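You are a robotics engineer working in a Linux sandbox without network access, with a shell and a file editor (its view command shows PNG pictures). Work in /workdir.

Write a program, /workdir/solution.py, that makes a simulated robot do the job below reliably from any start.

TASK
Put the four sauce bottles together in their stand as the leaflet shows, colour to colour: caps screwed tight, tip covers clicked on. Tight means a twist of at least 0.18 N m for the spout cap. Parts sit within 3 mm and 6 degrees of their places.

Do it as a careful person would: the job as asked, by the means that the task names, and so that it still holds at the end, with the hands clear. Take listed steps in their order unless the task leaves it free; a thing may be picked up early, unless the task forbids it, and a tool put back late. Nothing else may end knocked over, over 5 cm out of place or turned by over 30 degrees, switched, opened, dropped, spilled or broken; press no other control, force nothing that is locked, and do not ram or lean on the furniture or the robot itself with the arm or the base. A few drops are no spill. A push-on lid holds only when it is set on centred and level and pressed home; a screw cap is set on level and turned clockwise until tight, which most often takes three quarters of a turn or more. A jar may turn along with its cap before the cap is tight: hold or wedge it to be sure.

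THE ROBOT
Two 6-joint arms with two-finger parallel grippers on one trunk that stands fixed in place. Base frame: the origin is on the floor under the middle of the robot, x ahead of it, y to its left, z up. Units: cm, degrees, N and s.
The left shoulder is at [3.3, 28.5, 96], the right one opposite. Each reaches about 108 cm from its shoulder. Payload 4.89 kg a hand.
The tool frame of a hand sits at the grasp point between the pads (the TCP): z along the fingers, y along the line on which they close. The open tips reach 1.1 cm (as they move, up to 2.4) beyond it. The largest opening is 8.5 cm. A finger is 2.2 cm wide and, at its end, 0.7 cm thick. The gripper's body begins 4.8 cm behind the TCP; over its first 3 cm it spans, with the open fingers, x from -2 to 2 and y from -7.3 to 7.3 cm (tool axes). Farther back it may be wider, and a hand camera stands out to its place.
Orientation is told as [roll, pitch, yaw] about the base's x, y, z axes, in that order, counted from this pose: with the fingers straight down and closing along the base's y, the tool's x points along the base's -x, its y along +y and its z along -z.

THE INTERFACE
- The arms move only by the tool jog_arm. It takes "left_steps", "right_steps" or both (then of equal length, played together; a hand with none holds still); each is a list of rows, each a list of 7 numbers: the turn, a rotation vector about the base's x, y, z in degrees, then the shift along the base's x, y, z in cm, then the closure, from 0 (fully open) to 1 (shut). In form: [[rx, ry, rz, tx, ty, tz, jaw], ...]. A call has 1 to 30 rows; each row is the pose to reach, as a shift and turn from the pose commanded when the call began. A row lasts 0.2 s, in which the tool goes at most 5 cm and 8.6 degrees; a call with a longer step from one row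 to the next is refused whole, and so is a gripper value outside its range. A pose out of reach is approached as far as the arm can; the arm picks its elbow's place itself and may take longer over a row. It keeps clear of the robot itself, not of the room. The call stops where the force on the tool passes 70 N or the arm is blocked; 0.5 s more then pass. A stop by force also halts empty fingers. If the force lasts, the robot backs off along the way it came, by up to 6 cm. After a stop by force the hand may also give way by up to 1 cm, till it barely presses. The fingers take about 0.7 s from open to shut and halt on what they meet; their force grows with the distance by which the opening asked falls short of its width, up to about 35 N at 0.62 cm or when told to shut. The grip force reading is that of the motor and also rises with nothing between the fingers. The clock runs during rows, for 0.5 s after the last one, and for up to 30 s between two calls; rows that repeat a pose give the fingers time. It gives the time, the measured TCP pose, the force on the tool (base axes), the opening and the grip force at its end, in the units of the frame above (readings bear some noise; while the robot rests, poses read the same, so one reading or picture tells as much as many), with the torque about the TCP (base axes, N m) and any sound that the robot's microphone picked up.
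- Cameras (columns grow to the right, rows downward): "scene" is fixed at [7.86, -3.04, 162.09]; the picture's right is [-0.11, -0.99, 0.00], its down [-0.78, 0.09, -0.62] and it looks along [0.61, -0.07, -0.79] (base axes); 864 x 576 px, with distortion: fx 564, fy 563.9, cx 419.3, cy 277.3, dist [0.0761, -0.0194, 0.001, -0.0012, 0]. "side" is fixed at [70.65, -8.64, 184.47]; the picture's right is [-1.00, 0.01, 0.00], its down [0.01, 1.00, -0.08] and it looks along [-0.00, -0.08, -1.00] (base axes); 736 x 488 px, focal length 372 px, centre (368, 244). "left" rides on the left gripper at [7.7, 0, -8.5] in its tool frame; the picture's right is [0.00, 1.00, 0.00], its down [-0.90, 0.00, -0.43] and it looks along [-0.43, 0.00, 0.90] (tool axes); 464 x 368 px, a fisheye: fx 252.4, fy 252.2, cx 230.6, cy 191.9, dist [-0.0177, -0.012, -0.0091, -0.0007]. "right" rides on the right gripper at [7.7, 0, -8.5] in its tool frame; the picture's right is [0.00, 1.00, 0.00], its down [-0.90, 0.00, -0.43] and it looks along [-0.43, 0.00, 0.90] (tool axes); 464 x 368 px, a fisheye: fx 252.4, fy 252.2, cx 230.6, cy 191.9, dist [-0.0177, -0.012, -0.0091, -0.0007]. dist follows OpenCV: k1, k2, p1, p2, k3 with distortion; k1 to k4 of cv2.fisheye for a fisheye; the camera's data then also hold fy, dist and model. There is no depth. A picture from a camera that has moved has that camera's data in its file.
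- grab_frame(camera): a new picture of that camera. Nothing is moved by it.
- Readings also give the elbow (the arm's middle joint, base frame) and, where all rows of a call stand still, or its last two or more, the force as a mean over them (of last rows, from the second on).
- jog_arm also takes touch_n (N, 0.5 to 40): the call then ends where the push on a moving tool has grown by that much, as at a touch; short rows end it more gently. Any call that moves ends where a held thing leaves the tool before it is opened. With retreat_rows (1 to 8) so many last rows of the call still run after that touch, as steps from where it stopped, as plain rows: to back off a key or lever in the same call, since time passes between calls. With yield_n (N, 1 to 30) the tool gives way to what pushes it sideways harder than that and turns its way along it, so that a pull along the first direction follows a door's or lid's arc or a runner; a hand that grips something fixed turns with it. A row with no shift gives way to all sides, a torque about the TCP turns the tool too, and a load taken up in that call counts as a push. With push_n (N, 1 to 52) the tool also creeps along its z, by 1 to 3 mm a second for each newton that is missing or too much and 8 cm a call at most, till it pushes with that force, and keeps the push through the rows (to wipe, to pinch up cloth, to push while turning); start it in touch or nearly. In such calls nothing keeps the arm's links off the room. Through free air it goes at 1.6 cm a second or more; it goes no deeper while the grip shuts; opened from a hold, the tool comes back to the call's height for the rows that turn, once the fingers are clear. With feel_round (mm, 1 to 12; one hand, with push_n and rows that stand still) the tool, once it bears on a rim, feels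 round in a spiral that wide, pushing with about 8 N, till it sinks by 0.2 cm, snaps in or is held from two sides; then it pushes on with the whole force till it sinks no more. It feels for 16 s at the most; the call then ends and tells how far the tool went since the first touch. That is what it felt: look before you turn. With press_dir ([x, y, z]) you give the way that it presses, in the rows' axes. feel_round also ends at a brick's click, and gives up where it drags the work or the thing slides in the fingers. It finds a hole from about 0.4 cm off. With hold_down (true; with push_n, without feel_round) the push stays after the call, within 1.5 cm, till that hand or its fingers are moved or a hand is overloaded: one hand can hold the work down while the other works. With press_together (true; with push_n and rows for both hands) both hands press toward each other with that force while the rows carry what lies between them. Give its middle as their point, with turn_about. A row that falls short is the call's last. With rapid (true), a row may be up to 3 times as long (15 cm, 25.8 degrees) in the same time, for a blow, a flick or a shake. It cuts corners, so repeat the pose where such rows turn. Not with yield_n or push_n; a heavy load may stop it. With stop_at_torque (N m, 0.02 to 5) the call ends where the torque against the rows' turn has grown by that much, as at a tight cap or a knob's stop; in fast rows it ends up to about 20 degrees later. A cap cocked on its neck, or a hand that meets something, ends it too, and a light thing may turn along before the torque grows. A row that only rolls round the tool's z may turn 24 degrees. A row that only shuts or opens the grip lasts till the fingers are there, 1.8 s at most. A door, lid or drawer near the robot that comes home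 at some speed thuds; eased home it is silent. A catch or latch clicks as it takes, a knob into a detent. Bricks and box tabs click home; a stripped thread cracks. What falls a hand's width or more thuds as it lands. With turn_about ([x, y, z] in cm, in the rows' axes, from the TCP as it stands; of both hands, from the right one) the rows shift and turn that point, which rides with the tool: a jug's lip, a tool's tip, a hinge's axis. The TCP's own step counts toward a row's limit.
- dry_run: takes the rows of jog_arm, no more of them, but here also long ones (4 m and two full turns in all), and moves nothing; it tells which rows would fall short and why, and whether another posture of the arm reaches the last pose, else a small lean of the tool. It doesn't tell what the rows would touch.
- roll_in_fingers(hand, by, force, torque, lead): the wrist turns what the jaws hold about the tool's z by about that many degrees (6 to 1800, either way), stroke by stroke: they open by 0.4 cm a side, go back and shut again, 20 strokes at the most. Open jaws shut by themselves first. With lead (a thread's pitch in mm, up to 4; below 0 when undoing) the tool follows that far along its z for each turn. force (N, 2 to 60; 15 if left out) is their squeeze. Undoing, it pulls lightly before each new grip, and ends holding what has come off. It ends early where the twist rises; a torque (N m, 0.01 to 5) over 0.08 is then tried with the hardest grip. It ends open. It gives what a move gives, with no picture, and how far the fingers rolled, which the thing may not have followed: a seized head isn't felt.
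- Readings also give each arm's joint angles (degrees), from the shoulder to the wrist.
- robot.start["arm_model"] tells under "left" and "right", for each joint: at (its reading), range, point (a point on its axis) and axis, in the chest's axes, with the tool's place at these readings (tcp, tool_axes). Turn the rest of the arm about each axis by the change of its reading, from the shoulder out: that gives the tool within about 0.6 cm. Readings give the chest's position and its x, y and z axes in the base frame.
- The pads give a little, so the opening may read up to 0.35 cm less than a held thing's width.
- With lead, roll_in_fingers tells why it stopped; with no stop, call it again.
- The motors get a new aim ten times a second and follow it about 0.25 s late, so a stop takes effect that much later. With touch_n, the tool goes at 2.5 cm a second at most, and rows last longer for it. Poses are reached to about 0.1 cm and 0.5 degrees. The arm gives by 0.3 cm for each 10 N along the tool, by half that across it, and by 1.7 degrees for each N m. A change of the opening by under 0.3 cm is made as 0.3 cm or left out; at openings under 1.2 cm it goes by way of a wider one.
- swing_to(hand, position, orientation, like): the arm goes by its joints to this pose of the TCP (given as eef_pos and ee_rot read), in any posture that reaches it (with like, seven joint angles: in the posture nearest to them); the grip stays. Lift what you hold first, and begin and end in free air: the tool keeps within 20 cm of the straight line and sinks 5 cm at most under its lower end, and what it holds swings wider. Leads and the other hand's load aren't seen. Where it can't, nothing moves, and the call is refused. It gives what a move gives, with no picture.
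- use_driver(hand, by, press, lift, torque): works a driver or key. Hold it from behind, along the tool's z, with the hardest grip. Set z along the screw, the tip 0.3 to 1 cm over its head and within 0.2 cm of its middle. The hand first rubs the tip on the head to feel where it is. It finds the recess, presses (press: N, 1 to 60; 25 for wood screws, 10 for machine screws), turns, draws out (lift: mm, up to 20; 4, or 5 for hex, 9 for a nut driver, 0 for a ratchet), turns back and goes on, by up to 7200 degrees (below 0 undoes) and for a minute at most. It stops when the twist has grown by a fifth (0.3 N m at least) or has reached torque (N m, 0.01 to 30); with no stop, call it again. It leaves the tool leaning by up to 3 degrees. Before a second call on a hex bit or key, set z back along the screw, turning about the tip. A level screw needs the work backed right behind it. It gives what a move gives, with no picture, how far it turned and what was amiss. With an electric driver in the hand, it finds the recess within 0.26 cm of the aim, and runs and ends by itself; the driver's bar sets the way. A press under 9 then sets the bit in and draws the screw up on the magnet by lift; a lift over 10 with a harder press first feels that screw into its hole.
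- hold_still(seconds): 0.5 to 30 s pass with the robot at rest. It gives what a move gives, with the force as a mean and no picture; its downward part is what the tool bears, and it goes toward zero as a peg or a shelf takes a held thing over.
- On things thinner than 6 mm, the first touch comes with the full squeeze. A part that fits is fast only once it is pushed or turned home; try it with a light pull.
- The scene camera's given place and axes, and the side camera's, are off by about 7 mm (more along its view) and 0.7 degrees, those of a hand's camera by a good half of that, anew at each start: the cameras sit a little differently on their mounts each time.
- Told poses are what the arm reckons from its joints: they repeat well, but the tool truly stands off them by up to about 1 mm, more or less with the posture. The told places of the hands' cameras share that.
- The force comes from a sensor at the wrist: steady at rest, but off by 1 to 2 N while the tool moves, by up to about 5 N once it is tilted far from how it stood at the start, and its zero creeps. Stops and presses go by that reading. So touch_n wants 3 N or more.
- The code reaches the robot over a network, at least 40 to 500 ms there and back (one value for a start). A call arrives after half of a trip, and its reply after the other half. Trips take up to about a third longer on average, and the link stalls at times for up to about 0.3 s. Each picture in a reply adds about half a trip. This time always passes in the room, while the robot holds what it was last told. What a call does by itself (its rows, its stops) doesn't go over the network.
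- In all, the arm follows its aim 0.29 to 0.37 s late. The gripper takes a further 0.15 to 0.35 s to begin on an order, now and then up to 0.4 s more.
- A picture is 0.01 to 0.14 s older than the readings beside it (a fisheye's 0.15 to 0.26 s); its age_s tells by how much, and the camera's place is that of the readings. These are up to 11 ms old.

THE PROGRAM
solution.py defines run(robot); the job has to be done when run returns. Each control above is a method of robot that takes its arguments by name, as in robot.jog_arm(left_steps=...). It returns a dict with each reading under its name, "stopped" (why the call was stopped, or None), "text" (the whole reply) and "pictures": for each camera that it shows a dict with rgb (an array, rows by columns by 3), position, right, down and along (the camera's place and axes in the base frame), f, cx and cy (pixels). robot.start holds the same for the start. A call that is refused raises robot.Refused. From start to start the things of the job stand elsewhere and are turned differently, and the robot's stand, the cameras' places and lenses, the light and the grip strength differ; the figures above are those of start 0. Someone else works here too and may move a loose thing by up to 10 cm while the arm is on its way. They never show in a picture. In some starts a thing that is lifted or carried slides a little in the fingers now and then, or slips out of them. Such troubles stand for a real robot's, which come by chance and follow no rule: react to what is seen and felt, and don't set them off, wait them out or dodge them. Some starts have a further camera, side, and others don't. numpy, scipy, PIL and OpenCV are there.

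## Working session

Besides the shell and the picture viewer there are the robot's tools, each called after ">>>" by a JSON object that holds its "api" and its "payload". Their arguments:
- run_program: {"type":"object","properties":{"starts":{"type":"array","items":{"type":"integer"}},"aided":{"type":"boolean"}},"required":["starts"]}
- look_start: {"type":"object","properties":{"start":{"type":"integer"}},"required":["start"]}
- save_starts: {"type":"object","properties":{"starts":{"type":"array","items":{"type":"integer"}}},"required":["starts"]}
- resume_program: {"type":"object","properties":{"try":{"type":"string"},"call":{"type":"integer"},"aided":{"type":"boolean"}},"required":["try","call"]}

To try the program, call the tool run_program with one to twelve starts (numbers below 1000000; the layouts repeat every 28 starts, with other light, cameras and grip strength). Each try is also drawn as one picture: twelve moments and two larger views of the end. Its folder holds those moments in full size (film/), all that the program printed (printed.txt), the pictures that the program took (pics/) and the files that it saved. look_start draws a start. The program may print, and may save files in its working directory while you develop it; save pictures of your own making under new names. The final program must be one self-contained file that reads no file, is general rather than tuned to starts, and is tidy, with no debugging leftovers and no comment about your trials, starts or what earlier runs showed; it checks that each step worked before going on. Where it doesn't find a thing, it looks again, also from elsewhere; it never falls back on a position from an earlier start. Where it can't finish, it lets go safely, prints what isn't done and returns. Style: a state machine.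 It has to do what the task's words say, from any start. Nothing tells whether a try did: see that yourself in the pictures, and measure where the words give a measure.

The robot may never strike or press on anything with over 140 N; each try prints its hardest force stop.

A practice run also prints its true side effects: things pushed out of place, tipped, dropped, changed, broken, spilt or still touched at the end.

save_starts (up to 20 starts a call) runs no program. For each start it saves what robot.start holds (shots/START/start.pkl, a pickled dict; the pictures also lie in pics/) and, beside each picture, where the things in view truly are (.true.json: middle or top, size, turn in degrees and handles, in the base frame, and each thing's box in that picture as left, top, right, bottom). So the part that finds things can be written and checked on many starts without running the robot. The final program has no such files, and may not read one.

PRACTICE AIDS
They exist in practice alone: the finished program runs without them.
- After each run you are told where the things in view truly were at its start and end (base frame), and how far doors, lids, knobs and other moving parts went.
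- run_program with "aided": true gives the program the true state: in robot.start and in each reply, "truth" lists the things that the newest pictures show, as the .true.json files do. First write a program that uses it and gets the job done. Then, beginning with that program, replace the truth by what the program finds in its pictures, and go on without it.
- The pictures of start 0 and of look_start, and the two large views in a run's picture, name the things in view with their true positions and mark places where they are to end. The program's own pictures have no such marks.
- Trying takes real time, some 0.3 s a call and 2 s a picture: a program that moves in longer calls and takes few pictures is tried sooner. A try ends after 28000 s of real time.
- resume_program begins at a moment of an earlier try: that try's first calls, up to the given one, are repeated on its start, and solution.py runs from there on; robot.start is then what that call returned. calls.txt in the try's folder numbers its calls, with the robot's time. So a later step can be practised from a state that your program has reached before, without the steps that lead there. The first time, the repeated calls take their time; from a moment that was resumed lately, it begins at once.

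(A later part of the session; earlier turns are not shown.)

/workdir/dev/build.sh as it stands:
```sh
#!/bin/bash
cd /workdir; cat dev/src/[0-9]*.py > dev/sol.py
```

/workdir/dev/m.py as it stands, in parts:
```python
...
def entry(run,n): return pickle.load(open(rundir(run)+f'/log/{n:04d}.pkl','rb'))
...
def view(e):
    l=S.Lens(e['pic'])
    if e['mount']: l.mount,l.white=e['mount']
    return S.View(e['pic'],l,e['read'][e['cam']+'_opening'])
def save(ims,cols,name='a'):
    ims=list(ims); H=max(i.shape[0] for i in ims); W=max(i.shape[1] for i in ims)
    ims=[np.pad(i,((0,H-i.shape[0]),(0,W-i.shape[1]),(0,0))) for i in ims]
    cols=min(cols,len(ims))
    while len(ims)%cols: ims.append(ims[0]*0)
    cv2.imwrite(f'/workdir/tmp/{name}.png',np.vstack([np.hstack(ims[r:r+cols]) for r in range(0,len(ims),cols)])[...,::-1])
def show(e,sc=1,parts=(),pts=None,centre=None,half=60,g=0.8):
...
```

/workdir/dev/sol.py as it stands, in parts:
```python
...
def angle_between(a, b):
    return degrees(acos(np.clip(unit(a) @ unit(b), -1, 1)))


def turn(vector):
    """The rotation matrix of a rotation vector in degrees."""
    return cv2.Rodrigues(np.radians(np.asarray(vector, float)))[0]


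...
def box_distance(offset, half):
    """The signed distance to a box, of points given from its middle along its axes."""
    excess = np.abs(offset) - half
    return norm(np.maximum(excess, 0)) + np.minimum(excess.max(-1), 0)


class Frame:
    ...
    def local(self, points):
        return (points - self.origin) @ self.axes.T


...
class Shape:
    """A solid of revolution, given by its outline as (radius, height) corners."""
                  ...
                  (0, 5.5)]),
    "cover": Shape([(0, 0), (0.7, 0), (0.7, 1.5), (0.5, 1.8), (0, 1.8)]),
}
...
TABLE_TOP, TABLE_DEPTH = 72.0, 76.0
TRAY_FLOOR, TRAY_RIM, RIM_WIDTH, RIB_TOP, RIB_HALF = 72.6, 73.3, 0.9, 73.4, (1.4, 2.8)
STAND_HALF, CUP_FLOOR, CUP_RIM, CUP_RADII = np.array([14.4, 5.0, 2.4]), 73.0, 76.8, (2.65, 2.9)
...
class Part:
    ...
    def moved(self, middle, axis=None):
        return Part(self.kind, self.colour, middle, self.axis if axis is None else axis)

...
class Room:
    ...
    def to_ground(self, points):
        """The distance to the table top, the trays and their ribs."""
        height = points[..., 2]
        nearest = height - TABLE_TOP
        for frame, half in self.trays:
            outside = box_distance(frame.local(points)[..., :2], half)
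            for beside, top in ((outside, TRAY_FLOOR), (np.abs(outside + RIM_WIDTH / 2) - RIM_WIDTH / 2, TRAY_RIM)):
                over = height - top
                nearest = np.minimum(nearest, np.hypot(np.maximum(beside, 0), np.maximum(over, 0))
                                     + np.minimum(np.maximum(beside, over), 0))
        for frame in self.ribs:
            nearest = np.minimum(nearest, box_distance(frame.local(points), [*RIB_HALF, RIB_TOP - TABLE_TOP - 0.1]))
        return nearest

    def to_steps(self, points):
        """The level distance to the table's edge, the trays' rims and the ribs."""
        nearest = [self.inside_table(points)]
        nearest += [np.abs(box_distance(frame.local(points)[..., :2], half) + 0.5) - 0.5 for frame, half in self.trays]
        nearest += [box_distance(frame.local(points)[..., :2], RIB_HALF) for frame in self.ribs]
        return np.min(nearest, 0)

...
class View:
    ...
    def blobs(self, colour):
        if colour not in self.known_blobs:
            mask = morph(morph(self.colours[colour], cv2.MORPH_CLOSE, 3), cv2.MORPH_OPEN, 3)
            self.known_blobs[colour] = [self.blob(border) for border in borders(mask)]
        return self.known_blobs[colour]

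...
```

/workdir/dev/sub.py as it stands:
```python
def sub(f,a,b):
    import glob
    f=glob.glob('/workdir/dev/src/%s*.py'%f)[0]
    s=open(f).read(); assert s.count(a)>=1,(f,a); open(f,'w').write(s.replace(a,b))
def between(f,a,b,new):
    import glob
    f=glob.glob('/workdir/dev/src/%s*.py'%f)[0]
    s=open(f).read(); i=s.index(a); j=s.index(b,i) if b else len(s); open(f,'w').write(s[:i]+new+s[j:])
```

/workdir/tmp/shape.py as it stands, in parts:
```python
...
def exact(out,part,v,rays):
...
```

```bash
cd /workdir/runs; grep -l roll_in_fingers */calls.txt; for d in $(grep -l roll_in_fingers */calls.txt | xargs -n1 dirname); do echo == $d; grep -i -B1 -A3 "roll" $d/printed.txt | cut -c1-330 | head -30; done; ls; sed -n 1,30p 030*/printed.txt | cut -c1-200
```

```text
015_start0/calls.txt
== 015_start0
 right [64.18, -3.95, 88.47] [0.1, 0.1, 45.5] F [0.0, 0.1, -0.3] T [-0.02, 0.01, 0.01] open 6.73 0.0 None 392.7 ['fingers rolled:180.0', 'strokes:3']
['fingers rolled: 180.0', 'strokes: 3']
 right [64.2, -3.9, 88.45] [-0.1, 0.4, 45.6] F [0.4, 0.2, -0.4] T [-0.06, 0.06, 0.03] open 6.73 0.0 None 412.5 ['fingers rolled:180.0', 'strokes:3']
['fingers rolled: 180.0', 'strokes: 3']
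 right [64.16, -3.82, 88.44] [-0.4, 0.4, 45.6] F [0.4, 0.5, -0.1] T [-0.09, 0.05, 0.03] open 6.73 0.2 None 432.0 ['fingers rolled:180.0', 'strokes:3']
['fingers rolled: 180.0', 'strokes: 3']
 right [64.13, -3.79, 88.48] [-0.5, 0.9, 45.3] F [0.0, 0.5, -0.4] T [-0.11, -0.01, 0.02] open 6.73 0.2 None 451.5 ['fingers rolled:180.0', 'strokes:3']
['fingers rolled: 180.0', 'strokes: 3']
 right [64.01, -3.68, 88.48] [-0.8, 0.9, 45.8] F [-0.2, 0.0, -0.1] T [-0.02, -0.02, 0.03] open 6.73 0.1 None 471.3 ['fingers rolled:180.0', 'strokes:3']
['fingers rolled: 180.0', 'strokes: 3']
 right [63.97, -3.71, 88.53] [-0.5, 1.2, 45.4] F [-0.1, 0.3, -0.3] T [-0.09, 0.0, 0.01] open 6.73 0.2 None 490.5 ['fingers rolled:180.0', 'strokes:3']
['fingers rolled: 180.0', 'strokes: 3']
003_start0
004_start0
005_start0
006_start0
007_start0
008_start0
009_start0
010_start0
011_start0
012_start0
013_start0
014_start0
015_start0
016_start0
017_start0
018_start0
019_start0
020_start0
021_start0
022_start0
023_start0
024_start1
024_start5
025_start28
025_start29
025_start30
025_start31
025_start32
025_start33
025_start34
025_start35
025_start36
025_start37
026_start0
027_start0
028_start0
028_start29
028_start31
028_start33
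028_start35
028_start36
029_start0
030_start0
031_start38
031_start39
031_start40
031_start41
031_start42
031_start43
031_start44
031_start45
031_start46
032_start47
032_start48
032_start49
032_start50
032_start51
032_start52
032_start53
032_start54
032_start55
033_start53
[268] brown cap t=477.6
    268 [100.81 -42.32  73.66] tilt 121 az -49 right move 0 lean 23
    282 [ 79.52 -29.21  74.23] tilt 120 az -150 right raise 0 lean 45
    296 [ 79.37 -27.78  75.37] tilt 0 az 156 right fit 0 lean 0
[331] yellow cap t=639.1
    331 [ 96.11 -26.49  75.38] tilt 1 az -173 right fit 0 lean 0
[367] red cap t=737.1
    367 [81.71 -1.87 74.21] tilt 90 az -13 right raise 0 lean 15
    384 [ 78.33 -28.83  75.38] tilt 1 az 119 right fit 0 lean 0
[418] green cap t=864.5
    418 [ 88.61 -20.39  75.38] tilt 1 az 144 right fit 0 lean 0
[453] brown twist t=961.4
[502] yellow twist t=1095.7
[572] red twist t=1237.3
[631] green twist t=1393.5
[685] brown cover t=1544.1
    685 [ 70.11 -36.21  72.7 ] tilt 90 az 44 right fit 0 lean 45
    693 search
    698 [ 70.15 -36.2   72.7 ] tilt 90 az 44 right fit 0 lean 45
    704 search
    709 [ 70.16 -36.23  72.7 ] tilt 90 az 43 right fit 0 lean 45
    715 search
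    720 [ 70.16 -36.21  72.7 ] tilt 90 az 44 right fit 0 lean 45
    726 search
    731 [ 70.16 -36.2   72.7 ] tilt 90 az 41 right fit 0 lean 45
    737 search
    742 [ 70.16 -36.21  72.7 ] tilt 90 az 44 right fit 0 lean 45
    748 search
    753 [ 70.14 -36.21  72.7 ] tilt 90 az 44 right fit 0 lean 45
    759 search
```

```bash
cd /workdir/dev; cat m.py z.py ev.py; cat ../tmp/shape.py; cat ../tmp/none.py
```

```text
import sys,pickle,cv2,numpy as np,glob,os
sys.path.insert(0,'/workdir/dev'); import sol as S
np.set_printoptions(precision=2,suppress=True,linewidth=200)
def rundir(run): return sorted(glob.glob(f'/workdir/runs/{run}*'))[0]
def entries(run): return [pickle.load(open(f,'rb')) for f in sorted(glob.glob(rundir(run)+'/log/[0-9]*.pkl'))]
def entry(run,n): return pickle.load(open(rundir(run)+f'/log/{n:04d}.pkl','rb'))
def pose(e):
    h=e['cam']; return S.Pose(np.array(e['read'][h+'_eef_pos']),S.Rotation.from_euler('xyz',e['read'][h+'_ee_rot'],degrees=True).as_matrix()@S.FINGERS_DOWN)
def view(e):
    l=S.Lens(e['pic'])
    if e['mount']: l.mount,l.white=e['mount']
    return S.View(e['pic'],l,e['read'][e['cam']+'_opening'])
def save(ims,cols,name='a'):
    ims=list(ims); H=max(i.shape[0] for i in ims); W=max(i.shape[1] for i in ims)
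    ims=[np.pad(i,((0,H-i.shape[0]),(0,W-i.shape[1]),(0,0))) for i in ims]
    cols=min(cols,len(ims))
    while len(ims)%cols: ims.append(ims[0]*0)
    cv2.imwrite(f'/workdir/tmp/{name}.png',np.vstack([np.hstack(ims[r:r+cols]) for r in range(0,len(ims),cols)])[...,::-1])
def show(e,sc=1,parts=(),pts=None,centre=None,half=60,g=0.8):
    v=view(e); im=(255*(e['pic']['rgb']/255)**g).astype('u1'); o=np.zeros(2)
    if centre is not None:
        c=v.project(np.array(centre,float)).round().astype(int); c=np.clip(c,half,[464-half,368-half]); o=c-half; im=im[o[1]:o[1]+2*half,o[0]:o[0]+2*half]
    im=cv2.resize(im,None,fx=sc,fy=sc,interpolation=cv2.INTER_CUBIC)
    P=[]
    for p in parts:
        a,b=S.across(p.axis); t=np.radians(np.arange(0,360,10))[:,None]
        rings=[(r,h) for r,h in p.shape.outline if r>0] if p.kind!='seal' else [(1.8,.25),(2.3,.25)]
        P+=[p.point(h)+r*(a*np.cos(t)+b*np.sin(t)) for r,h in rings]
    if pts is not None: P.append(np.reshape(pts,(-1,3)))
    if P:
        for q in (v.project(np.vstack(P))-o+0.5)*sc-0.5: cv2.circle(im,tuple(int(round(x)) for x in q),0 if sc<2 else 1,(255,0,255),-1)
    cv2.putText(im,e['tag'],(5,14),0,0.45,(0,255,0),1); return im
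if __name__=='__main__':
    run=sys.argv[1]; sc=float(sys.argv[2]); cols=int(sys.argv[3]); ns=[int(x) for x in sys.argv[4:]]
    E=[entry(run,n) for n in ns] if ns else entries(run)
    save([show(e,sc) for e in E],cols)
"z.py run n... : zoom on the job's part, with the colour mask beside it"
from m import *
run=sys.argv[1]; ims=[]
for n in map(int,sys.argv[2:]):
    e=entry(run,n); v=view(e); p=e['held'].carried(*pose(e)) if e['held'] else e['room'].fitted.get((e['kind'],e['sauce']),e['part'])
    half=int(np.clip(1.5*p.shape.size/v.scale(p.middle)+10,30,110)); sc=300/half/2
    ims.append(show(e,sc,[p],centre=p.middle,half=half))
    if p.colour in v.colours:
        e2=dict(e,pic=dict(e['pic'],rgb=(v.colours[p.colour][...,None]*160+v.open[...,None]*60*np.ones(3)).astype('u1'))); ims.append(show(e2,sc,centre=p.middle,half=half))
save(ims,6)
"ev.py run [kinds]: refit the logged pictures and compare with the truth"
from m import *
import time
NAMES={'bottle':'bottle','seal':'neck seal','valve':'drip valve','cap':'spout cap','cover':'tip cover'}
def truth(e,p):
    T=[t for t in e['truth'] or [] if t['name'].endswith(NAMES[p.kind]) and S.norm(np.array(t['centre'])-p.middle)<2.5]
    return min(T,key=lambda t:S.norm(np.array(t['centre'])-p.middle)) if T else None
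def rep(e,f,what,ims,axes=np.eye(3)):
    if f is None: print(e['tag'],what,'NONE'); return
    p=f.part; t=truth(e,p)
    print(e['tag'],what,'err %.2f cost %.0f tilt %.1f az %.0f'%(f.error,f.cost,p.tilt,S.azimuth_of(p.axis)),*(((p.middle-t['centre'])@axes,t['tilt'],t['yaw']) if t else ()))
    v=view(e); half=int(np.clip(1.3*p.shape.size/v.scale(p.middle)+8,24,110)); ims.append(show(e,150/half,[p],centre=p.middle,half=half))
if __name__=='__main__':
  ims=[]; kinds=sys.argv[2].split(','); lo,hi=(map(int,sys.argv[3:5]) if len(sys.argv)>3 else (0,9999))
  for e in entries(sys.argv[1]):
    if e['kind'] not in kinds or not lo<=e['n']<=hi: continue
    v=view(e); r=e['room']; p=e['part']
    if e['state'] in('find_part','pick_up') and p.kind in S.BULK and p.kind!='bottle':
        r.loose=[q for q in r.loose if S.norm(q.middle-p.middle)>0.01]
        rep(e,S.fit_resting(p,p.point(S.BULK[p.kind]),[v],r),'one',ims)
        if e['state']=='find_part': first=v
        else: rep(e,S.fit_resting(p,p.point(S.BULK[p.kind]),[v,first],r),'two',[])
    if e['state']=='bring' and e['held'] and e['held'].kind!='seal':
        P=pose(e); l=e['held'].carried(*P); f=S.fit_expected(l,[v],(0.12,0.04,0.12),(2,.7,2),P.rotation); rep(e,f,'held',ims,P.rotation)
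        t=truth(e,l)
        if t: print('      prior',(l.middle-t['centre'])@P.rotation)
        if e['kind'] in('cap','cover'): rep(e,S.fit_expected(r.fitted['valve' if e['kind']=='cap' else 'cap',e['sauce']],[v],(.5,.5,.04),(.5,.5,.5)),'seat',ims)
  if ims: save(ims[:24],6)
import sys; sys.path.insert(0,'/workdir/dev')
from m import *
from ev import truth
data=[]
for n in (270,273,288,294,302,304,331,333,339,341,346,354,356,380):
    e=entry('029',n); v=view(e); r=e['room']; p=e['part']
    if e['held']:
        P=pose(e); l=e['held'].carried(*P); f=S.fit_expected(l,[v],(0.12,0.04,0.12),(2,.7,2),P.rotation)
    else:
        r.loose=[q for q in r.loose if S.norm(q.middle-p.middle)>0.01]
        f=S.fit_resting(p,p.point(S.BULK[p.kind]),[v],r)
    t=truth(e,f.part)
    rays=np.vstack([v.blob(b,4).border for b in S.borders(v.silhouette(f.part))])
    data.append((v,rays[::len(rays)//120+1],f.part,np.array(t['centre']),t['tilt']))
def outline(q):
    R,h1,r2,h2,r3,r4,h4,r5,H=q
    return [(0,0),(R,0),(R,h1),(r2,h2),(r3,h2),(r4,h4),(r5,h4),(r5,H),(0,H)]
def exact(out,part,v,rays):
    # 2D distance to polygon
    P=np.array(out[1:-1]); P=np.vstack([P,P[::-1]*[-1,1]])
    along=(rays@(part.middle-v.origin))[:,None]
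    base=part.middle-part.axis*2.75
    for count,half in ((31,3.6),(13,0.25),(9,0.04)):
        along=along+np.linspace(-half,half,count)
        pts=v.origin+along[...,None]*rays[:,None]-base
        h=pts@part.axis; r=np.sqrt(np.maximum((pts**2).sum(-1)-h*h,0)); X=np.stack([r,h],-1)[...,None,:]
        A=P; B=np.roll(P,-1,0); t=np.clip(((X-A)*(B-A)).sum(-1)/((B-A)**2).sum(-1),0,1)
        d=S.norm(X-A-t[...,None]*(B-A)).min(-1)
        c=((A[:,1]>X[...,1])!=(B[:,1]>X[...,1]))&(X[...,0]<(B[:,0]-A[:,0])*(X[...,1]-A[:,1])/(B[:,1]-A[:,1]+1e-12)+A[:,0])
        d=np.where(c.sum(-1)%2,-d,d)
        along=np.take_along_axis(along,d.argmin(1)[:,None],1)
    return d.min(1)/v.scale(part.middle)
q0=np.array([2.25,2.25,1.7,2.75,1.2,0.6,4.65,0.33,5.5])
def res(x):
    q=x[:9]; out=outline(q); E=[(q-q0)/0.3,[(q[8]-5.5)/0.02]]
    for k,(v,rays,p,c,tilt) in enumerate(data):
        d=x[9+5*k:14+5*k]; a,b=S.across(p.axis); pp=p.moved(c+d[:3],p.axis+d[3]*a+d[4]*b)
        E+=[exact(out,pp,v,rays)*0.5,d[:3]/0.06,[(pp.tilt-tilt)/0.7]]
    return np.concatenate(E)
from scipy.sparse import lil_matrix
x0=np.r_[q0,np.zeros(5*len(data))]; m=len(res(x0)); sp=lil_matrix((m,len(x0))); sp[:,:9]=1; o=10
for k,d in enumerate(data):
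    L=len(d[1])+4; sp[o:o+L,9+5*k:14+5*k]=1; o+=L
r=S.least_squares(lambda y:res(y-1),x0+1,jac_sparsity=sp,diff_step=2e-3,loss='soft_l1',f_scale=0.4,max_nfev=25)
x=r.x-1; print(x[:9]); print(x[9:].reshape(-1,5)); print(np.abs(res(x)).mean()*2)
import sys; sys.path.insert(0,'/workdir/dev')
from lay import *
ims=[]
for s,kind,col in ((29,'cover','yellow'),(31,'cap','yellow'),(38,'cover','red'),(41,'cover','brown'),(46,'cover','yellow'),(51,'cap','brown')):
    r,T=room_of(s); vs,_=survey_views(s); p=[p for p in r.loose if (p.kind,p.colour)==(kind,col)][0]
    v=min((v for v in vs if v.shows(p.middle) and not r.hides(v.origin,p.middle,[p])),key=lambda v:v.scale(p.middle))
    g=np.arange(-12,12,0.05); P=p.middle+np.dstack([-g[:,None]+0*g,-g+0*g[:,None],0*g+0*g[:,None]]); px=v.project(P).astype('f4')
    im=cv2.remap(np.clip(v.rgb,0,255).astype('u1'),px[...,0],px[...,1],cv2.INTER_CUBIC)
    st=r.to_ground(S.at_height([0,0],0)+P*S.FLAT+S.UP*73.0)<0; im[st^np.roll(st,1,0)]=(255,0,255); im[st^np.roll(st,1,1)]=(255,0,255)
    w=r.to_things(P,[p])<0; im[w^np.roll(w,1,0)]=(255,255,0); im[w^np.roll(w,1,1)]=(255,255,0)
    cv2.arrowedLine(im,(240,240),(int(240-p.axis[1]*60),int(240-p.axis[0]*60)),(0,0,0),1)
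    cv2.putText(im,f'{s} {p} {p.middle.round(1)} {p.tilt:.0f}',(5,14),0,0.5,(0,0,255),1); ims.append(im)
save(ims,3)
```

```bash
cd /workdir/dev; ls ../runs/030*/log | sed -n '30,75p' | tr '\n' ' '; python z.py 030 691 693 697 698 702 704 2>&1 | tail -3; python - <<E
from m import *
e=entry('030',691); print([t for t in e['truth'] if 'cover' in t['name']])
E
```

```text
0709.pkl 0712.pkl 0715.pkl 0718.pkl 0720.pkl 0723.pkl 0726.pkl 0729.pkl 0731.pkl 0734.pkl 0737.pkl 0740.pkl 0742.pkl 0745.pkl 0748.pkl 0751.pkl 0753.pkl 0756.pkl 0759.pkl job0268.pkl job0331.pkl job0367.pkl job0418.pkl job0453.pkl job0502.pkl job0572.pkl job0631.pkl job0685.pkl     def entry(run,n): return pickle.load(open(rundir(run)+f'/log/{n:04d}.pkl','rb'))
                                         ~~~~^^^^^^^^^^^^^^^^^^^^^^^^^^^^^^^^^^^^^^
FileNotFoundError: [Errno 2] No such file or directory: '/workdir/runs/030_start0/log/0691.pkl'Traceback (most recent call last):
  File "<stdin>", line 2, in <module>
  File "/workdir/dev/m.py", line 6, in entry
    def entry(run,n): return pickle.load(open(rundir(run)+f'/log/{n:04d}.pkl','rb'))
                                         ~~~~^^^^^^^^^^^^^^^^^^^^^^^^^^^^^^^^^^^^^^
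FileNotFoundError: [Errno 2] No such file or directory: '/workdir/runs/030_start0/log/0691.pkl'
```

```bash
cd /workdir/dev; ls ../runs/030*/log | grep -v job | tr '\n' ' '; grep -A30 '^686 ' ../runs/030*/trace.txt | grep picture
```

```text
0270.pkl 0272.pkl 0285.pkl 0287.pkl 0298.pkl 0300.pkl 0307.pkl 0331.pkl 0334.pkl 0336.pkl 0343.pkl 0367.pkl 0370.pkl 0372.pkl 0386.pkl 0388.pkl 0393.pkl 0418.pkl 0421.pkl 0423.pkl 0429.pkl 0453.pkl 0690.pkl 0693.pkl 0696.pkl 0698.pkl 0701.pkl 0704.pkl 0707.pkl 0709.pkl 0712.pkl 0715.pkl 0718.pkl 0720.pkl 0723.pkl 0726.pkl 0729.pkl 0731.pkl 0734.pkl 0737.pkl 0740.pkl 0742.pkl 0745.pkl 0748.pkl 0751.pkl 0753.pkl 0756.pkl 0759.pkl 690 find_part picture right
693 pick_up picture right
696 search picture right
698 search picture right
701 find_part picture right
704 pick_up picture right
707 search picture right
709 search picture right
712 find_part picture right
715 pick_up picture right
```

```bash
cd /workdir/dev; python z.py 030 690 693 696 698 701 704 2>&1 | tail -3; python - <<E
from m import *
e=entry('030',690); print([t for t in e['truth'] if 'cover' in t['name']])
E
```

```text
[{'name': 'tip cover', 'centre': [70.1, -36.2, 72.7], 'size': [1.4, 1.4, 1.8], 'yaw': 132.0, 'tilt': 90, 'foot_top_z': [71.7, 73.7]}]
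```

View /workdir/tmp/a.png

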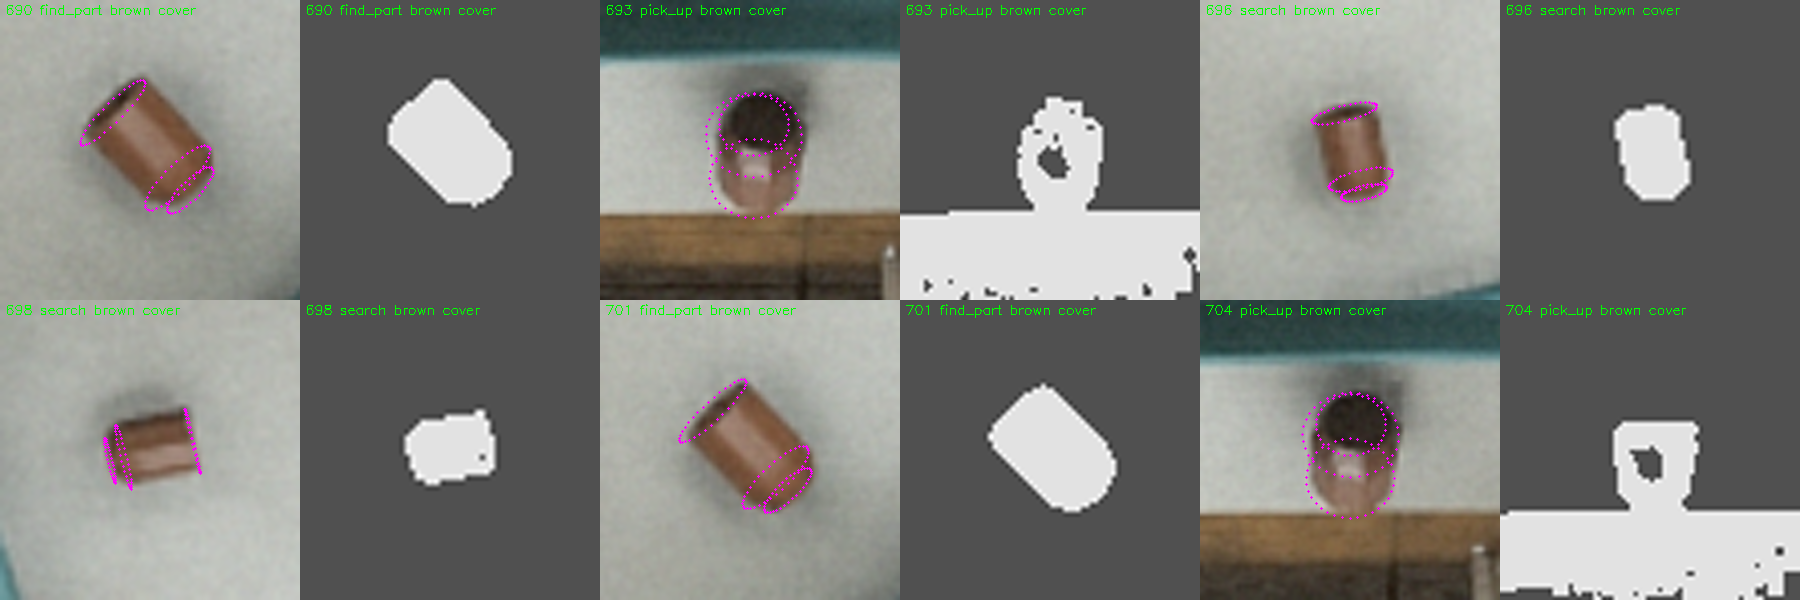

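```bash
cd /workdir/dev; cat > ../tmp/shape2.py <<'E'
import sys; sys.path.insert(0,'/workdir/dev')
from m import *
src=open('/workdir/tmp/shape.py').read()
exec(src[src.index('def exact'):src.index('q0=')].replace('2.75','0.9').replace('(31,3.6),(13,0.25)','(31,1.3),(13,0.1)'))
data=[]; ims=[]
for n in (690,696,698,701,707,709,712,723):
    e=entry('030',n); v=view(e); p=e['part'] or p
    b=[b for b in v.blobs('brown') if S.angle_between(b.ray,p.middle-v.origin)<4][0]
    data.append((v,b.border[::len(b.border)//120+1],p))
    ims.append(show(e,8,centre=p.middle,half=28))
save(ims,4)
def outline(q): return [(0,0),(q[0],0),(q[1],q[2]),(q[3],q[4]),(0,q[4])]
q0=np.array([.7,.7,1.5,.5,1.8])
def res(x):
    q=x[:5]; out=outline(q); E=[(q-q0)/0.5]
    for k,(v,rays,p) in enumerate(data):
        d=x[5+3*k:8+3*k]; pp=p.moved(p.middle+[d[0],d[1],0],p.axis@S.turn(S.UP*d[2]*30))
        E+=[exact(out,pp,v,rays)*0.5]
    return np.concatenate(E)
x0=np.r_[q0,np.zeros(3*len(data))]
r=S.least_squares(lambda y:res(y-1),x0+1,diff_step=2e-3,loss='soft_l1',f_scale=0.4,max_nfev=25)
x=r.x-1; print(x[:5]); print(x[5:].reshape(-1,3)); print(np.abs(res(x)).mean()*2)
E
python ../tmp/shape2.py
```

```text
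[0.65 0.65 1.48 0.47 1.78]
[[-0.1   0.02  0.03]
 [ 0.01 -0.01  0.06]
 [ 0.03 -0.06  0.05]
 [ 0.01  0.09 -0.02]
 [-0.01 -0.04  0.08]
 [-0.01 -0.08  0.05]
 [ 0.04  0.05 -0.01]
 [ 0.03  0.08 -0.01]]
0.13222830424246806
```

View /workdir/tmp/a.png

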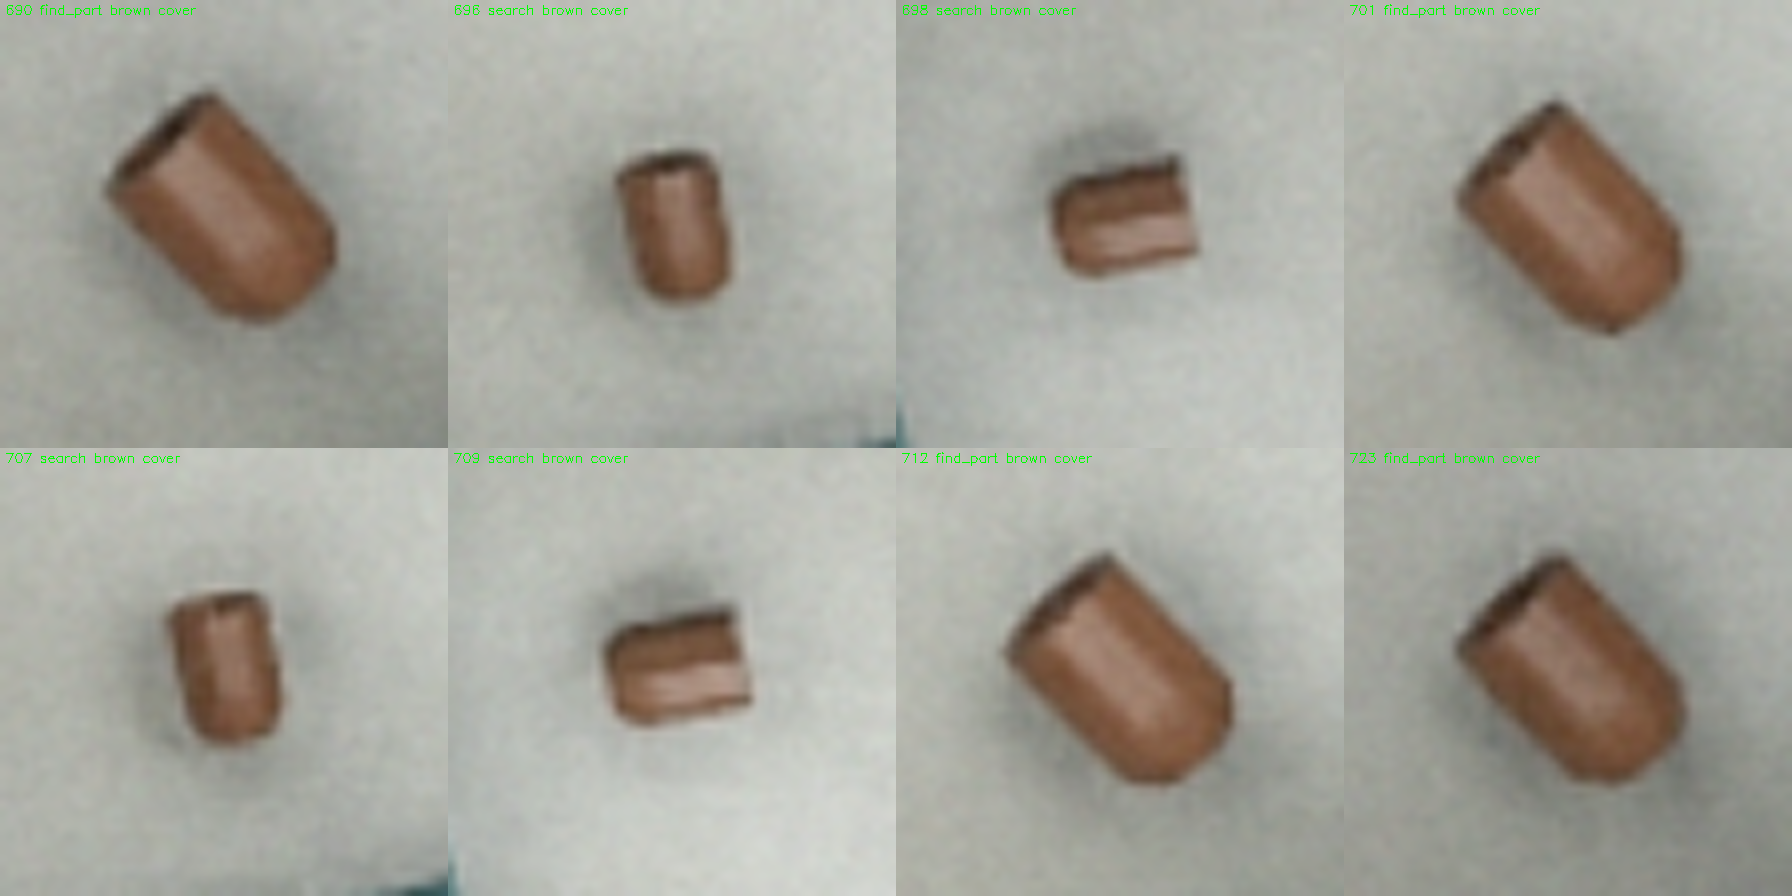

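```bash
cd /workdir/runs; d=$(ls -d 030*); grep tighten $d/trace.txt | sed -n '50,240p' | grep -E " l .*(-2.5|stopped)" | sed -E "s/'turn_about': array\(\[[^]]*\]\)//; s/stopped in row/STOP/; s/\(left hand\): the//" | awk '{$3="";print}' | sed -E 's/\[[^]]*\] \{[^}]*\} -> \[[^]]*\]//' | cut -c1-170 | head -120; grep -i -E "torque|T \[" 01[789]*/printed.txt 02[0-3]*/printed.txt | grep -i -E "twist|torque" | head -20 | cut -c1-250
```

```text
524 tighten  15  [0.3, 0.0, -8.9] F [-0.5, -0.3, 1.1] T [0.17, -0.03, -0.04] w 4.47 STOP 4 torque grew by the amount asked; the commanded pose is now the measured one t 1
525 tighten  3  [0.3, 0.0, -11.3] F [-0.3, -0.8, 0.4] T [0.16, 0.02, 0.01] w 4.47 t 1162.5
526 tighten  3  [0.3, -0.1, -13.8] F [-0.6, -0.6, 0.6] T [0.11, -0.04, 0.0] w 4.47 t 1163.8
527 tighten  3  [0.3, -0.1, -16.4] F [-0.2, -0.7, 0.5] T [0.11, 0.0, 0.01] w 4.47 t 1165.1
528 tighten  3  [0.3, -0.1, -18.9] F [0.0, -0.9, 0.8] T [0.13, 0.01, 0.01] w 4.47 t 1166.4
529 tighten  3  [0.3, -0.1, -21.3] F [-0.1, -1.5, 0.7] T [0.2, 0.0, 0.02] w 4.47 t 1167.7
530 tighten  3  [0.3, -0.1, -23.9] F [-0.1, -0.6, 0.5] T [0.07, -0.01, 0.01] w 4.47 t 1169.0
531 tighten  3  [0.3, -0.1, -26.4] F [0.0, -1.0, 0.4] T [0.16, 0.0, 0.0] w 4.47 t 1170.3
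532 tighten  3  [0.3, -0.1, -28.6] F [-0.2, -1.2, 0.8] T [0.16, 0.0, 0.0] w 4.47 t 1171.6
533 tighten  3  [0.3, -0.1, -31.3] F [-0.1, -0.9, 0.5] T [0.13, -0.01, 0.02] w 4.47 t 1172.9
534 tighten  3  [0.3, -0.1, -33.6] F [0.5, -1.6, 1.2] T [0.23, 0.08, 0.01] w 4.47 t 1174.2
535 tighten  3  [0.3, -0.1, -36.1] F [-0.3, -1.7, 1.4] T [0.22, -0.01, 0.03] w 4.47 t 1175.5
536 tighten  3  [0.3, -0.1, -38.7] F [-0.3, -1.1, 0.9] T [0.16, -0.01, 0.03] w 4.47 t 1176.8
537 tighten  3  [0.3, -0.1, -41.3] F [-0.5, -1.7, 0.5] T [0.24, -0.06, 0.02] w 4.47 t 1178.1
538 tighten  3  [0.3, -0.1, -43.9] F [-0.2, -1.3, 0.7] T [0.18, -0.02, 0.01] w 4.47 t 1179.5
539 tighten  3  [0.3, -0.1, -46.1] F [0.1, -1.6, 0.6] T [0.23, 0.02, 0.0] w 4.47 t 1180.8
540 tighten  3  [0.3, -0.1, -48.7] F [0.3, -1.1, 1.1] T [0.14, 0.07, 0.02] w 4.47 t 1182.1
541 tighten  3  [0.3, -0.1, -51.2] F [-0.8, -1.2, 0.1] T [0.17, -0.1, 0.02] w 4.47 t 1183.4
542 tighten  3  [0.3, -0.1, -53.8] F [-0.4, -1.4, 0.2] T [0.2, -0.05, 0.0] w 4.47 t 1184.7
543 tighten  3  [0.3, -0.1, -56.5] F [-0.5, -1.5, 1.0] T [0.19, -0.03, 0.01] w 4.47 t 1186.0
544 tighten  3  [0.3, -0.1, -58.7] F [-0.2, -1.4, 0.6] T [0.19, 0.01, 0.0] w 4.47 t 1187.3
545 tighten  3  [0.3, -0.1, -61.2] F [-0.8, -0.5, 0.6] T [0.06, -0.09, 0.01] w 4.47 t 1188.6
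546 tighten  3  [0.3, -0.1, -63.6] F [-0.2, -1.8, 1.1] T [0.26, 0.0, 0.02] w 4.47 t 1189.9
547 tighten  3  [0.3, -0.1, -66.1] F [-0.2, -0.6, 0.6] T [0.1, -0.02, 0.02] w 4.47 t 1191.2
555 tighten  15  [0.4, -0.1, -13.2] F [-0.7, -0.9, 0.2] T [0.13, -0.09, -0.04] w 4.47 STOP 5 torque grew by the amount asked; the commanded pose is now the measured one t
556 tighten  3  [0.4, -0.1, -15.7] F [-0.6, -1.2, 0.1] T [0.2, -0.05, 0.04] w 4.47 t 1215.0
557 tighten  3  [0.4, -0.1, -18.3] F [0.5, -1.3, 0.7] T [0.18, 0.05, 0.04] w 4.47 t 1216.3
558 tighten  3  [0.4, -0.1, -20.8] F [0.0, -1.5, 0.9] T [0.22, -0.01, 0.02] w 4.47 t 1217.5
559 tighten  3  [0.4, -0.2, -23.4] F [0.3, -1.3, 0.8] T [0.18, 0.08, 0.02] w 4.47 t 1218.8
560 tighten  3  [0.4, -0.2, -25.8] F [0.0, -0.8, 0.9] T [0.11, 0.03, 0.01] w 4.47 t 1220.2
561 tighten  3  [0.4, -0.2, -28.4] F [-0.5, -1.3, 0.7] T [0.18, -0.03, 0.01] w 4.47 t 1221.4
562 tighten  3  [0.4, -0.2, -31.0] F [-0.8, -1.1, 0.7] T [0.15, -0.1, 0.01] w 4.47 t 1222.7
563 tighten  3  [0.4, -0.2, -33.3] F [-0.4, -0.8, 0.4] T [0.11, -0.06, 0.06] w 4.47 t 1224.0
564 tighten  3  [0.4, -0.2, -35.8] F [-0.3, -1.1, 1.0] T [0.16, -0.07, 0.03] w 4.47 t 1225.3
565 tighten  3  [0.4, -0.2, -38.3] F [-0.9, -0.8, 0.6] T [0.13, -0.07, 0.06] w 4.47 t 1226.6
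566 tighten  3  [0.3, -0.2, -40.5] F [-0.8, -1.6, 0.6] T [0.16, -0.08, 0.12] w 4.47 t 1227.9
567 tighten  3  [0.4, -0.2, -43.0] F [-0.8, -0.5, 0.6] T [0.07, -0.04, 0.08] w 4.47 t 1229.2
568 tighten  3  [0.2, -0.3, -45.1] F [-0.8, -0.8, 0.9] T [-0.01, 0.02, 0.3] w 4.47 t 1230.5
621 tighten  15  [0.0, 0.4, -3.4] F [-0.6, -0.8, 1.4] T [0.13, -0.01, -0.06] w 4.47 STOP 4 torque grew by the amount asked; the commanded pose is now the measured one t 1
622 tighten  3  [0.0, 0.4, -5.8] F [0.1, -0.4, 0.5] T [0.1, -0.01, 0.03] w 4.47 t 1380.2
623 tighten  3  [0.0, 0.4, -8.0] F [0.5, -1.4, 1.6] T [0.19, 0.04, 0.22] w 4.47 t 1381.5
624 tighten  3  [0.0, 0.4, -10.1] F [0.3, -1.1, 0.6] T [0.13, 0.01, 0.26] w 4.47 t 1382.8
625 tighten  3  [0.0, 0.4, -12.9] F [-0.3, -1.1, 1.0] T [0.09, -0.05, 0.17] w 4.47 t 1384.1
626 tighten  3  [0.1, 0.4, -15.3] F [-0.3, -0.9, 1.0] T [0.13, -0.04, 0.16] w 4.47 t 1385.4
627 tighten  3  [0.0, 0.4, -17.6] F [-0.5, -1.2, 1.1] T [0.17, 0.02, 0.36] w 4.47 t 1386.7
680 tighten  15  [-0.3, 0.1, -31.7] F [-1.6, -0.7, 0.9] T [0.16, -0.07, -0.11] w 4.44 STOP 9 torque grew by the amount asked; the commanded pose is now the measured one t
681 tighten  3  [-0.4, 0.1, -33.2] F [0.4, -0.6, 1.0] T [0.09, 0.14, 0.41] w 4.44 t 1537.2
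022_start0/printed.txt:stroke 87.38 -54.2 [-0.3, -0.1, -0.1] -0.03 [3.9, 1.2, -1.4] stopped in row 3 (left hand): the torque grew by the amount asked; the commanded pose is now the measured one ['stopped in row 3 (left hand): the torque grew by the a
```

```bash
cd /workdir/dev; python - <<'E'
from sub import *
sub('2_','TRAY_FLOOR, TRAY_RIM, RIM_WIDTH, RIB_TOP, RIB_HALF = 72.6, 73.3, 0.9, 73.4, (1.4, 2.8)','TRAY_FLOOR, TRAY_RIM, RIB_TOP, RIB_HALF = 72.6, 73.5, 73.4, (1.4, 2.8)\nRIM_INSET, RIM_HALF_WIDTH = 0.35, 0.5')
sub('2_','(np.abs(outside + RIM_WIDTH / 2) - RIM_WIDTH / 2, TRAY_RIM)','(np.abs(outside + RIM_INSET) - RIM_HALF_WIDTH, TRAY_RIM)')
sub('2_','''        nearest += [np.abs(box_distance(frame.local(points)[..., :2], half) + 0.5) - 0.5 for frame, half in self.trays]
''','''        nearest += [np.abs(box_distance(frame.local(points)[..., :2], half) + RIM_INSET) - RIM_HALF_WIDTH
                    for frame, half in self.trays]
''')
sub('2_','Shape([(0, 0), (0.7, 0), (0.7, 1.5), (0.5, 1.8), (0, 1.8)])','Shape([(0, 0), (0.66, 0), (0.66, 1.48), (0.47, 1.8), (0, 1.8)])')
E
./build.sh; cd ../tmp; python none.py; cd ../dev; (OMP_NUM_THREADS=1 timeout 500 python lay.py $(seq 28 41) > ../tmp/l1.txt &  OMP_NUM_THREADS=1 timeout 500 python lay.py $(seq 42 55) > ../tmp/l2.txt; wait); cat ../tmp/l1.txt ../tmp/l2.txt | grep -v "^[0-9]" | cut -c1-400 | nl -v28
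```

```text
    28	     gvalve 88/0: rraise0(15,c7) rfit0(0,c1) | bcap 95/120: rmove0(23,c15) rraise0(45,c12) rfit0(0,c1) | ycover 104/90: rmove0(45,c18) rfit0(45,c3) | rcover 101/90: rmove0(30,c15) rfit0(38,c3) | gcover 61/90: rmove0(8,c15) rfit0(45,c4)
    29	     ybottle 93/0: lfit0(0,c2) | rbottle 94/0: lfit0(0,c2) | gbottle 110/0: lfit0(0,c2) | gvalve 94/135: rmove1(15,c17) rmove1(0,c17) rmove1(0,c17) rmove1(0,c17) | rcap 97/90: rmove0(17,c17) rraise0(38,c9) rfit0(0,c1) | ycover 87/90:NONE | rcover 77/90: rmove1(15,c17) rfit0(38,c3)
    30	     gbottle 92/0: lfit0(0,c2) | gvalve 93/0: rraise0(8,c7) rfit0(0,c1) | ycover 73/90: rmove0(0,c15) rfit0(38,c3) | rcover 95/90: lmove0(8,c17) rfit0(38,c3)
    31	     rbottle 95/0: lfit0(0,c2) | gvalve 88/0: rraise0(15,c7) rfit0(0,c1) | bcap 81/121: rmove0(8,c15) rraise0(53,c12) rfit0(0,c1) | ycap 106/90:NONE | rcover 99/90: rmove3(30,c21) rfit0(38,c3)
    32	     ybottle 99/0: lfit0(0,c2) | gvalve 83/0: rraise0(23,c8) rfit0(0,c1) | bcover 88/90: rmove0(0,c15) rfit0(45,c3) | rcover 100/90: rmove0(53,c20) rfit0(45,c4) | gcover 82/90: rmove0(0,c15) rfit0(38,c3)
    33	     yvalve 92/0: rraise0(8,c7) rfit0(0,c1) | rvalve 92/0: rraise0(8,c7) rfit0(0,c1) | gvalve 92/1: rraise0(8,c7) rfit0(0,c1) | ycover 92/90: rmove0(8,c16) rfit0(38,c3) | gcover 73/90: rmove1(0,c17) rfit0(38,c3)
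    34	     ybottle 95/0: lfit0(0,c2) | bvalve 92/0: rraise0(8,c7) rfit0(0,c1) | gvalve 98/1: rraise0(23,c7) rfit0(0,c1) | ycap 95/121: rmove0(26,c20) rraise0(53,c12) rfit0(0,c1) | ycover 91/90: rmove0(8,c16) rfit0(38,c3)
    35	     ycap 100/90: rmove0(30,c15) rraise0(45,c9) rfit0(0,c1) | bcover 67/90: rmove0(8,c16) rfit0(45,c3) | ycover 88/90: rmove0(23,c15) rfit0(38,c3) | rcover 63/90: rmove0(0,c15) rfit0(38,c4)
    36	     ybottle 90/0: lfit0(0,c3) | yvalve 92/1: lfit0(0,c3) | bcap 84/121: rmove0(8,c15) rraise0(45,c12) rfit0(0,c1) | ycap 100/90: rmove0(23,c15) rraise0(38,c9) rfit0(0,c1)
    37	     ybottle 90/0: lfit0(0,c2) | rbottle 110/0: lfit0(0,c6) | gbottle 90/0: lfit0(0,c2) | yvalve 93/1: lfit0(0,c3) | rvalve 96/0: lfit0(0,c3) | ycover 103/90: rmove1(38,c18) rfit0(38,c3)
    38	     ycover 71/90: rmove2(45,c20) rfit0(45,c4) | rcover 86/90:NONE | gcover 89/90: lfit0(45,c7)
    39	     rvalve 97/0: rraise0(15,c7) rfit0(0,c1) | gvalve 93/1: rraise0(15,c7) rfit0(0,c1) | bcover 88/90: rmove1(23,c17) rfit0(38,c3) | gcover 86/90: lmove0(8,c18) rfit0(38,c3)
    40	     ybottle 99/0: lfit0(0,c2) | yvalve 88/180: rmove1(0,c17,3s) rmove1(0,c17,12s) rmove1(0,c17,12s) rmove1(0,c17,12s) | bcover 81/90: rmove0(0,c15) rfit0(38,c3) | ycover 93/90: rmove0(15,c15) rfit0(45,c3)
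    41	     bcover 83/90:NONE | ycover 95/90: rmove0(23,c15) rfit0(45,c3) | rcover 76/90: rmove0(0,c15) rfit0(45,c3) | gcover 103/90: rmove2(45,c20) rfit0(45,c3)
    42	     gbottle 97/0: rraise0(23,c7) rfit0(0,c1) | bvalve 93/180: rmove1(8,c17,10s) rmove1(0,c17,13s) rmove1(0,c17,13s) rmove1(0,c17,13s) | rvalve 78/1: rraise0(15,c7) rfit0(0,c0) | gvalve 89/135: rmove1(8,c17) rmove0(45,c16) rmove0(45,c16) rmove0(45,c16) | bcover 98/90: rmove3(30,c21) rfit0(38,c3) | ycover 67/90: rmove0(0,c15) rfit0(45,c4) | gcover 105/90: rmove0(45,c17) rfit0(38,c4)
    43	     ybottle 98/0: lfit0(0,c2) | gbottle 94/0: lfit0(0,c2) | gvalve 93/180: rmove1(8,c17,10s) rmove1(0,c17,14s) rmove1(0,c17,13s) rmove1(0,c17,14s) | bcap 100/121: lmove0(0,c17) rraise0(53,c12) rfit0(0,c1) | rcover 75/90: rmove0(0,c15) rfit0(38,c3) | gcover 105/90: rmove1(45,c18) rfit0(38,c3)
    44	     gvalve 101/1: rraise0(30,c8) rfit0(0,c1) | ycover 95/90: rmove0(38,c16) rfit0(45,c3) | rcover 58/90: rmove0(0,c15) rfit0(38,c4)
    45	     ybottle 94/0: lfit0(0,c2) | ycover 79/90: rmove0(0,c15) rfit0(38,c3)
    46	     gvalve 104/0: rraise0(38,c9) rfit0(0,c1) | bcover 93/90: rmove0(8,c15) rfit0(45,c3) | ycover 81/90:NONE | gcover 97/90: rmove1(23,c17) rfit0(38,c3)
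    47	     ybottle 95/0: lfit0(0,c2) | gvalve 89/0: rraise0(15,c7) rfit0(0,c1) | rcap 98/90: rmove0(30,c19) rraise0(38,c9) rfit0(0,c1) | rcover 61/90: rmove0(0,c15) rfit0(38,c4)
    48	     rbottle 91/0: lfit0(0,c3) | gvalve 98/1: rraise0(23,c7) rfit0(0,c1) | ycover 76/90: rmove0(23,c15) rfit0(45,c3)
    49	     ybottle 90/0: lfit0(0,c2) | gbottle 102/0: rraise0(30,c8) rfit0(0,c1) | yvalve 97/0: lfit0(0,c4) | ycap 103/90: rmove0(30,c22) rraise0(38,c9) rfit0(0,c1) | bcover 91/90: lmove0(8,c18) rfit0(38,c3) | rcover 72/90: rmove0(0,c15) rfit0(38,c3) | gcover 88/90: lfit0(38,c6)
    50	     gbottle 94/0: lfit0(0,c2) | gvalve 99/0: rraise0(23,c7) rfit0(0,c1) | bcap 85/120: rmove0(0,c15) rraise0(53,c12) rfit0(0,c1) | ycover 80/90: rmove0(8,c19) rfit0(38,c3)
    51	     rvalve 100/1: rraise0(30,c8) rfit0(0,c1) | bcap 88/121:NONE | gcover 53/90: rmove0(0,c15) rfit0(38,c4)
    52	     ybottle 94/0: lfit0(0,c3) | gbottle 95/0: lfit0(0,c2) | rvalve 92/1: rraise0(8,c7) rfit0(0,c1) | gvalve 96/1: lfit0(0,c3) | rcover 72/90: rmove0(0,c15) rfit0(38,c3)
    53	     gbottle 99/0: rraise0(23,c7) rfit0(0,c1) | gvalve 102/1: rraise0(30,c8) rfit0(0,c1) | bcap 83/120: rmove0(0,c15) rraise0(53,c12) rfit0(0,c1) | ycap 96/90: rmove0(38,c16) rraise0(30,c10) rfit0(0,c1) | bcover 69/90: rmove0(0,c15) rfit0(38,c3) | rcover 94/90: rmove0(15,c15) rfit0(38,c3) | gcover 86/90: rmove0(8,c15) rfit0(38,c4)
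    54	     ybottle 96/0: lfit0(0,c3) | gbottle 93/0: rraise0(15,c7) rfit0(0,c1) | rvalve 95/0: rraise0(15,c7) rfit0(0,c1) | gvalve 74/135: rmove1(30,c17) rmove1(0,c17) rmove1(0,c17) rmove1(0,c17) | ycap 97/89: lmove0(8,c17) rraise0(45,c9) rfit0(0,c1)
    55	     bcover 93/90: rmove0(23,c15) rfit0(38,c3) | gcover 85/90: rmove0(8,c15) rfit0(38,c3)
```

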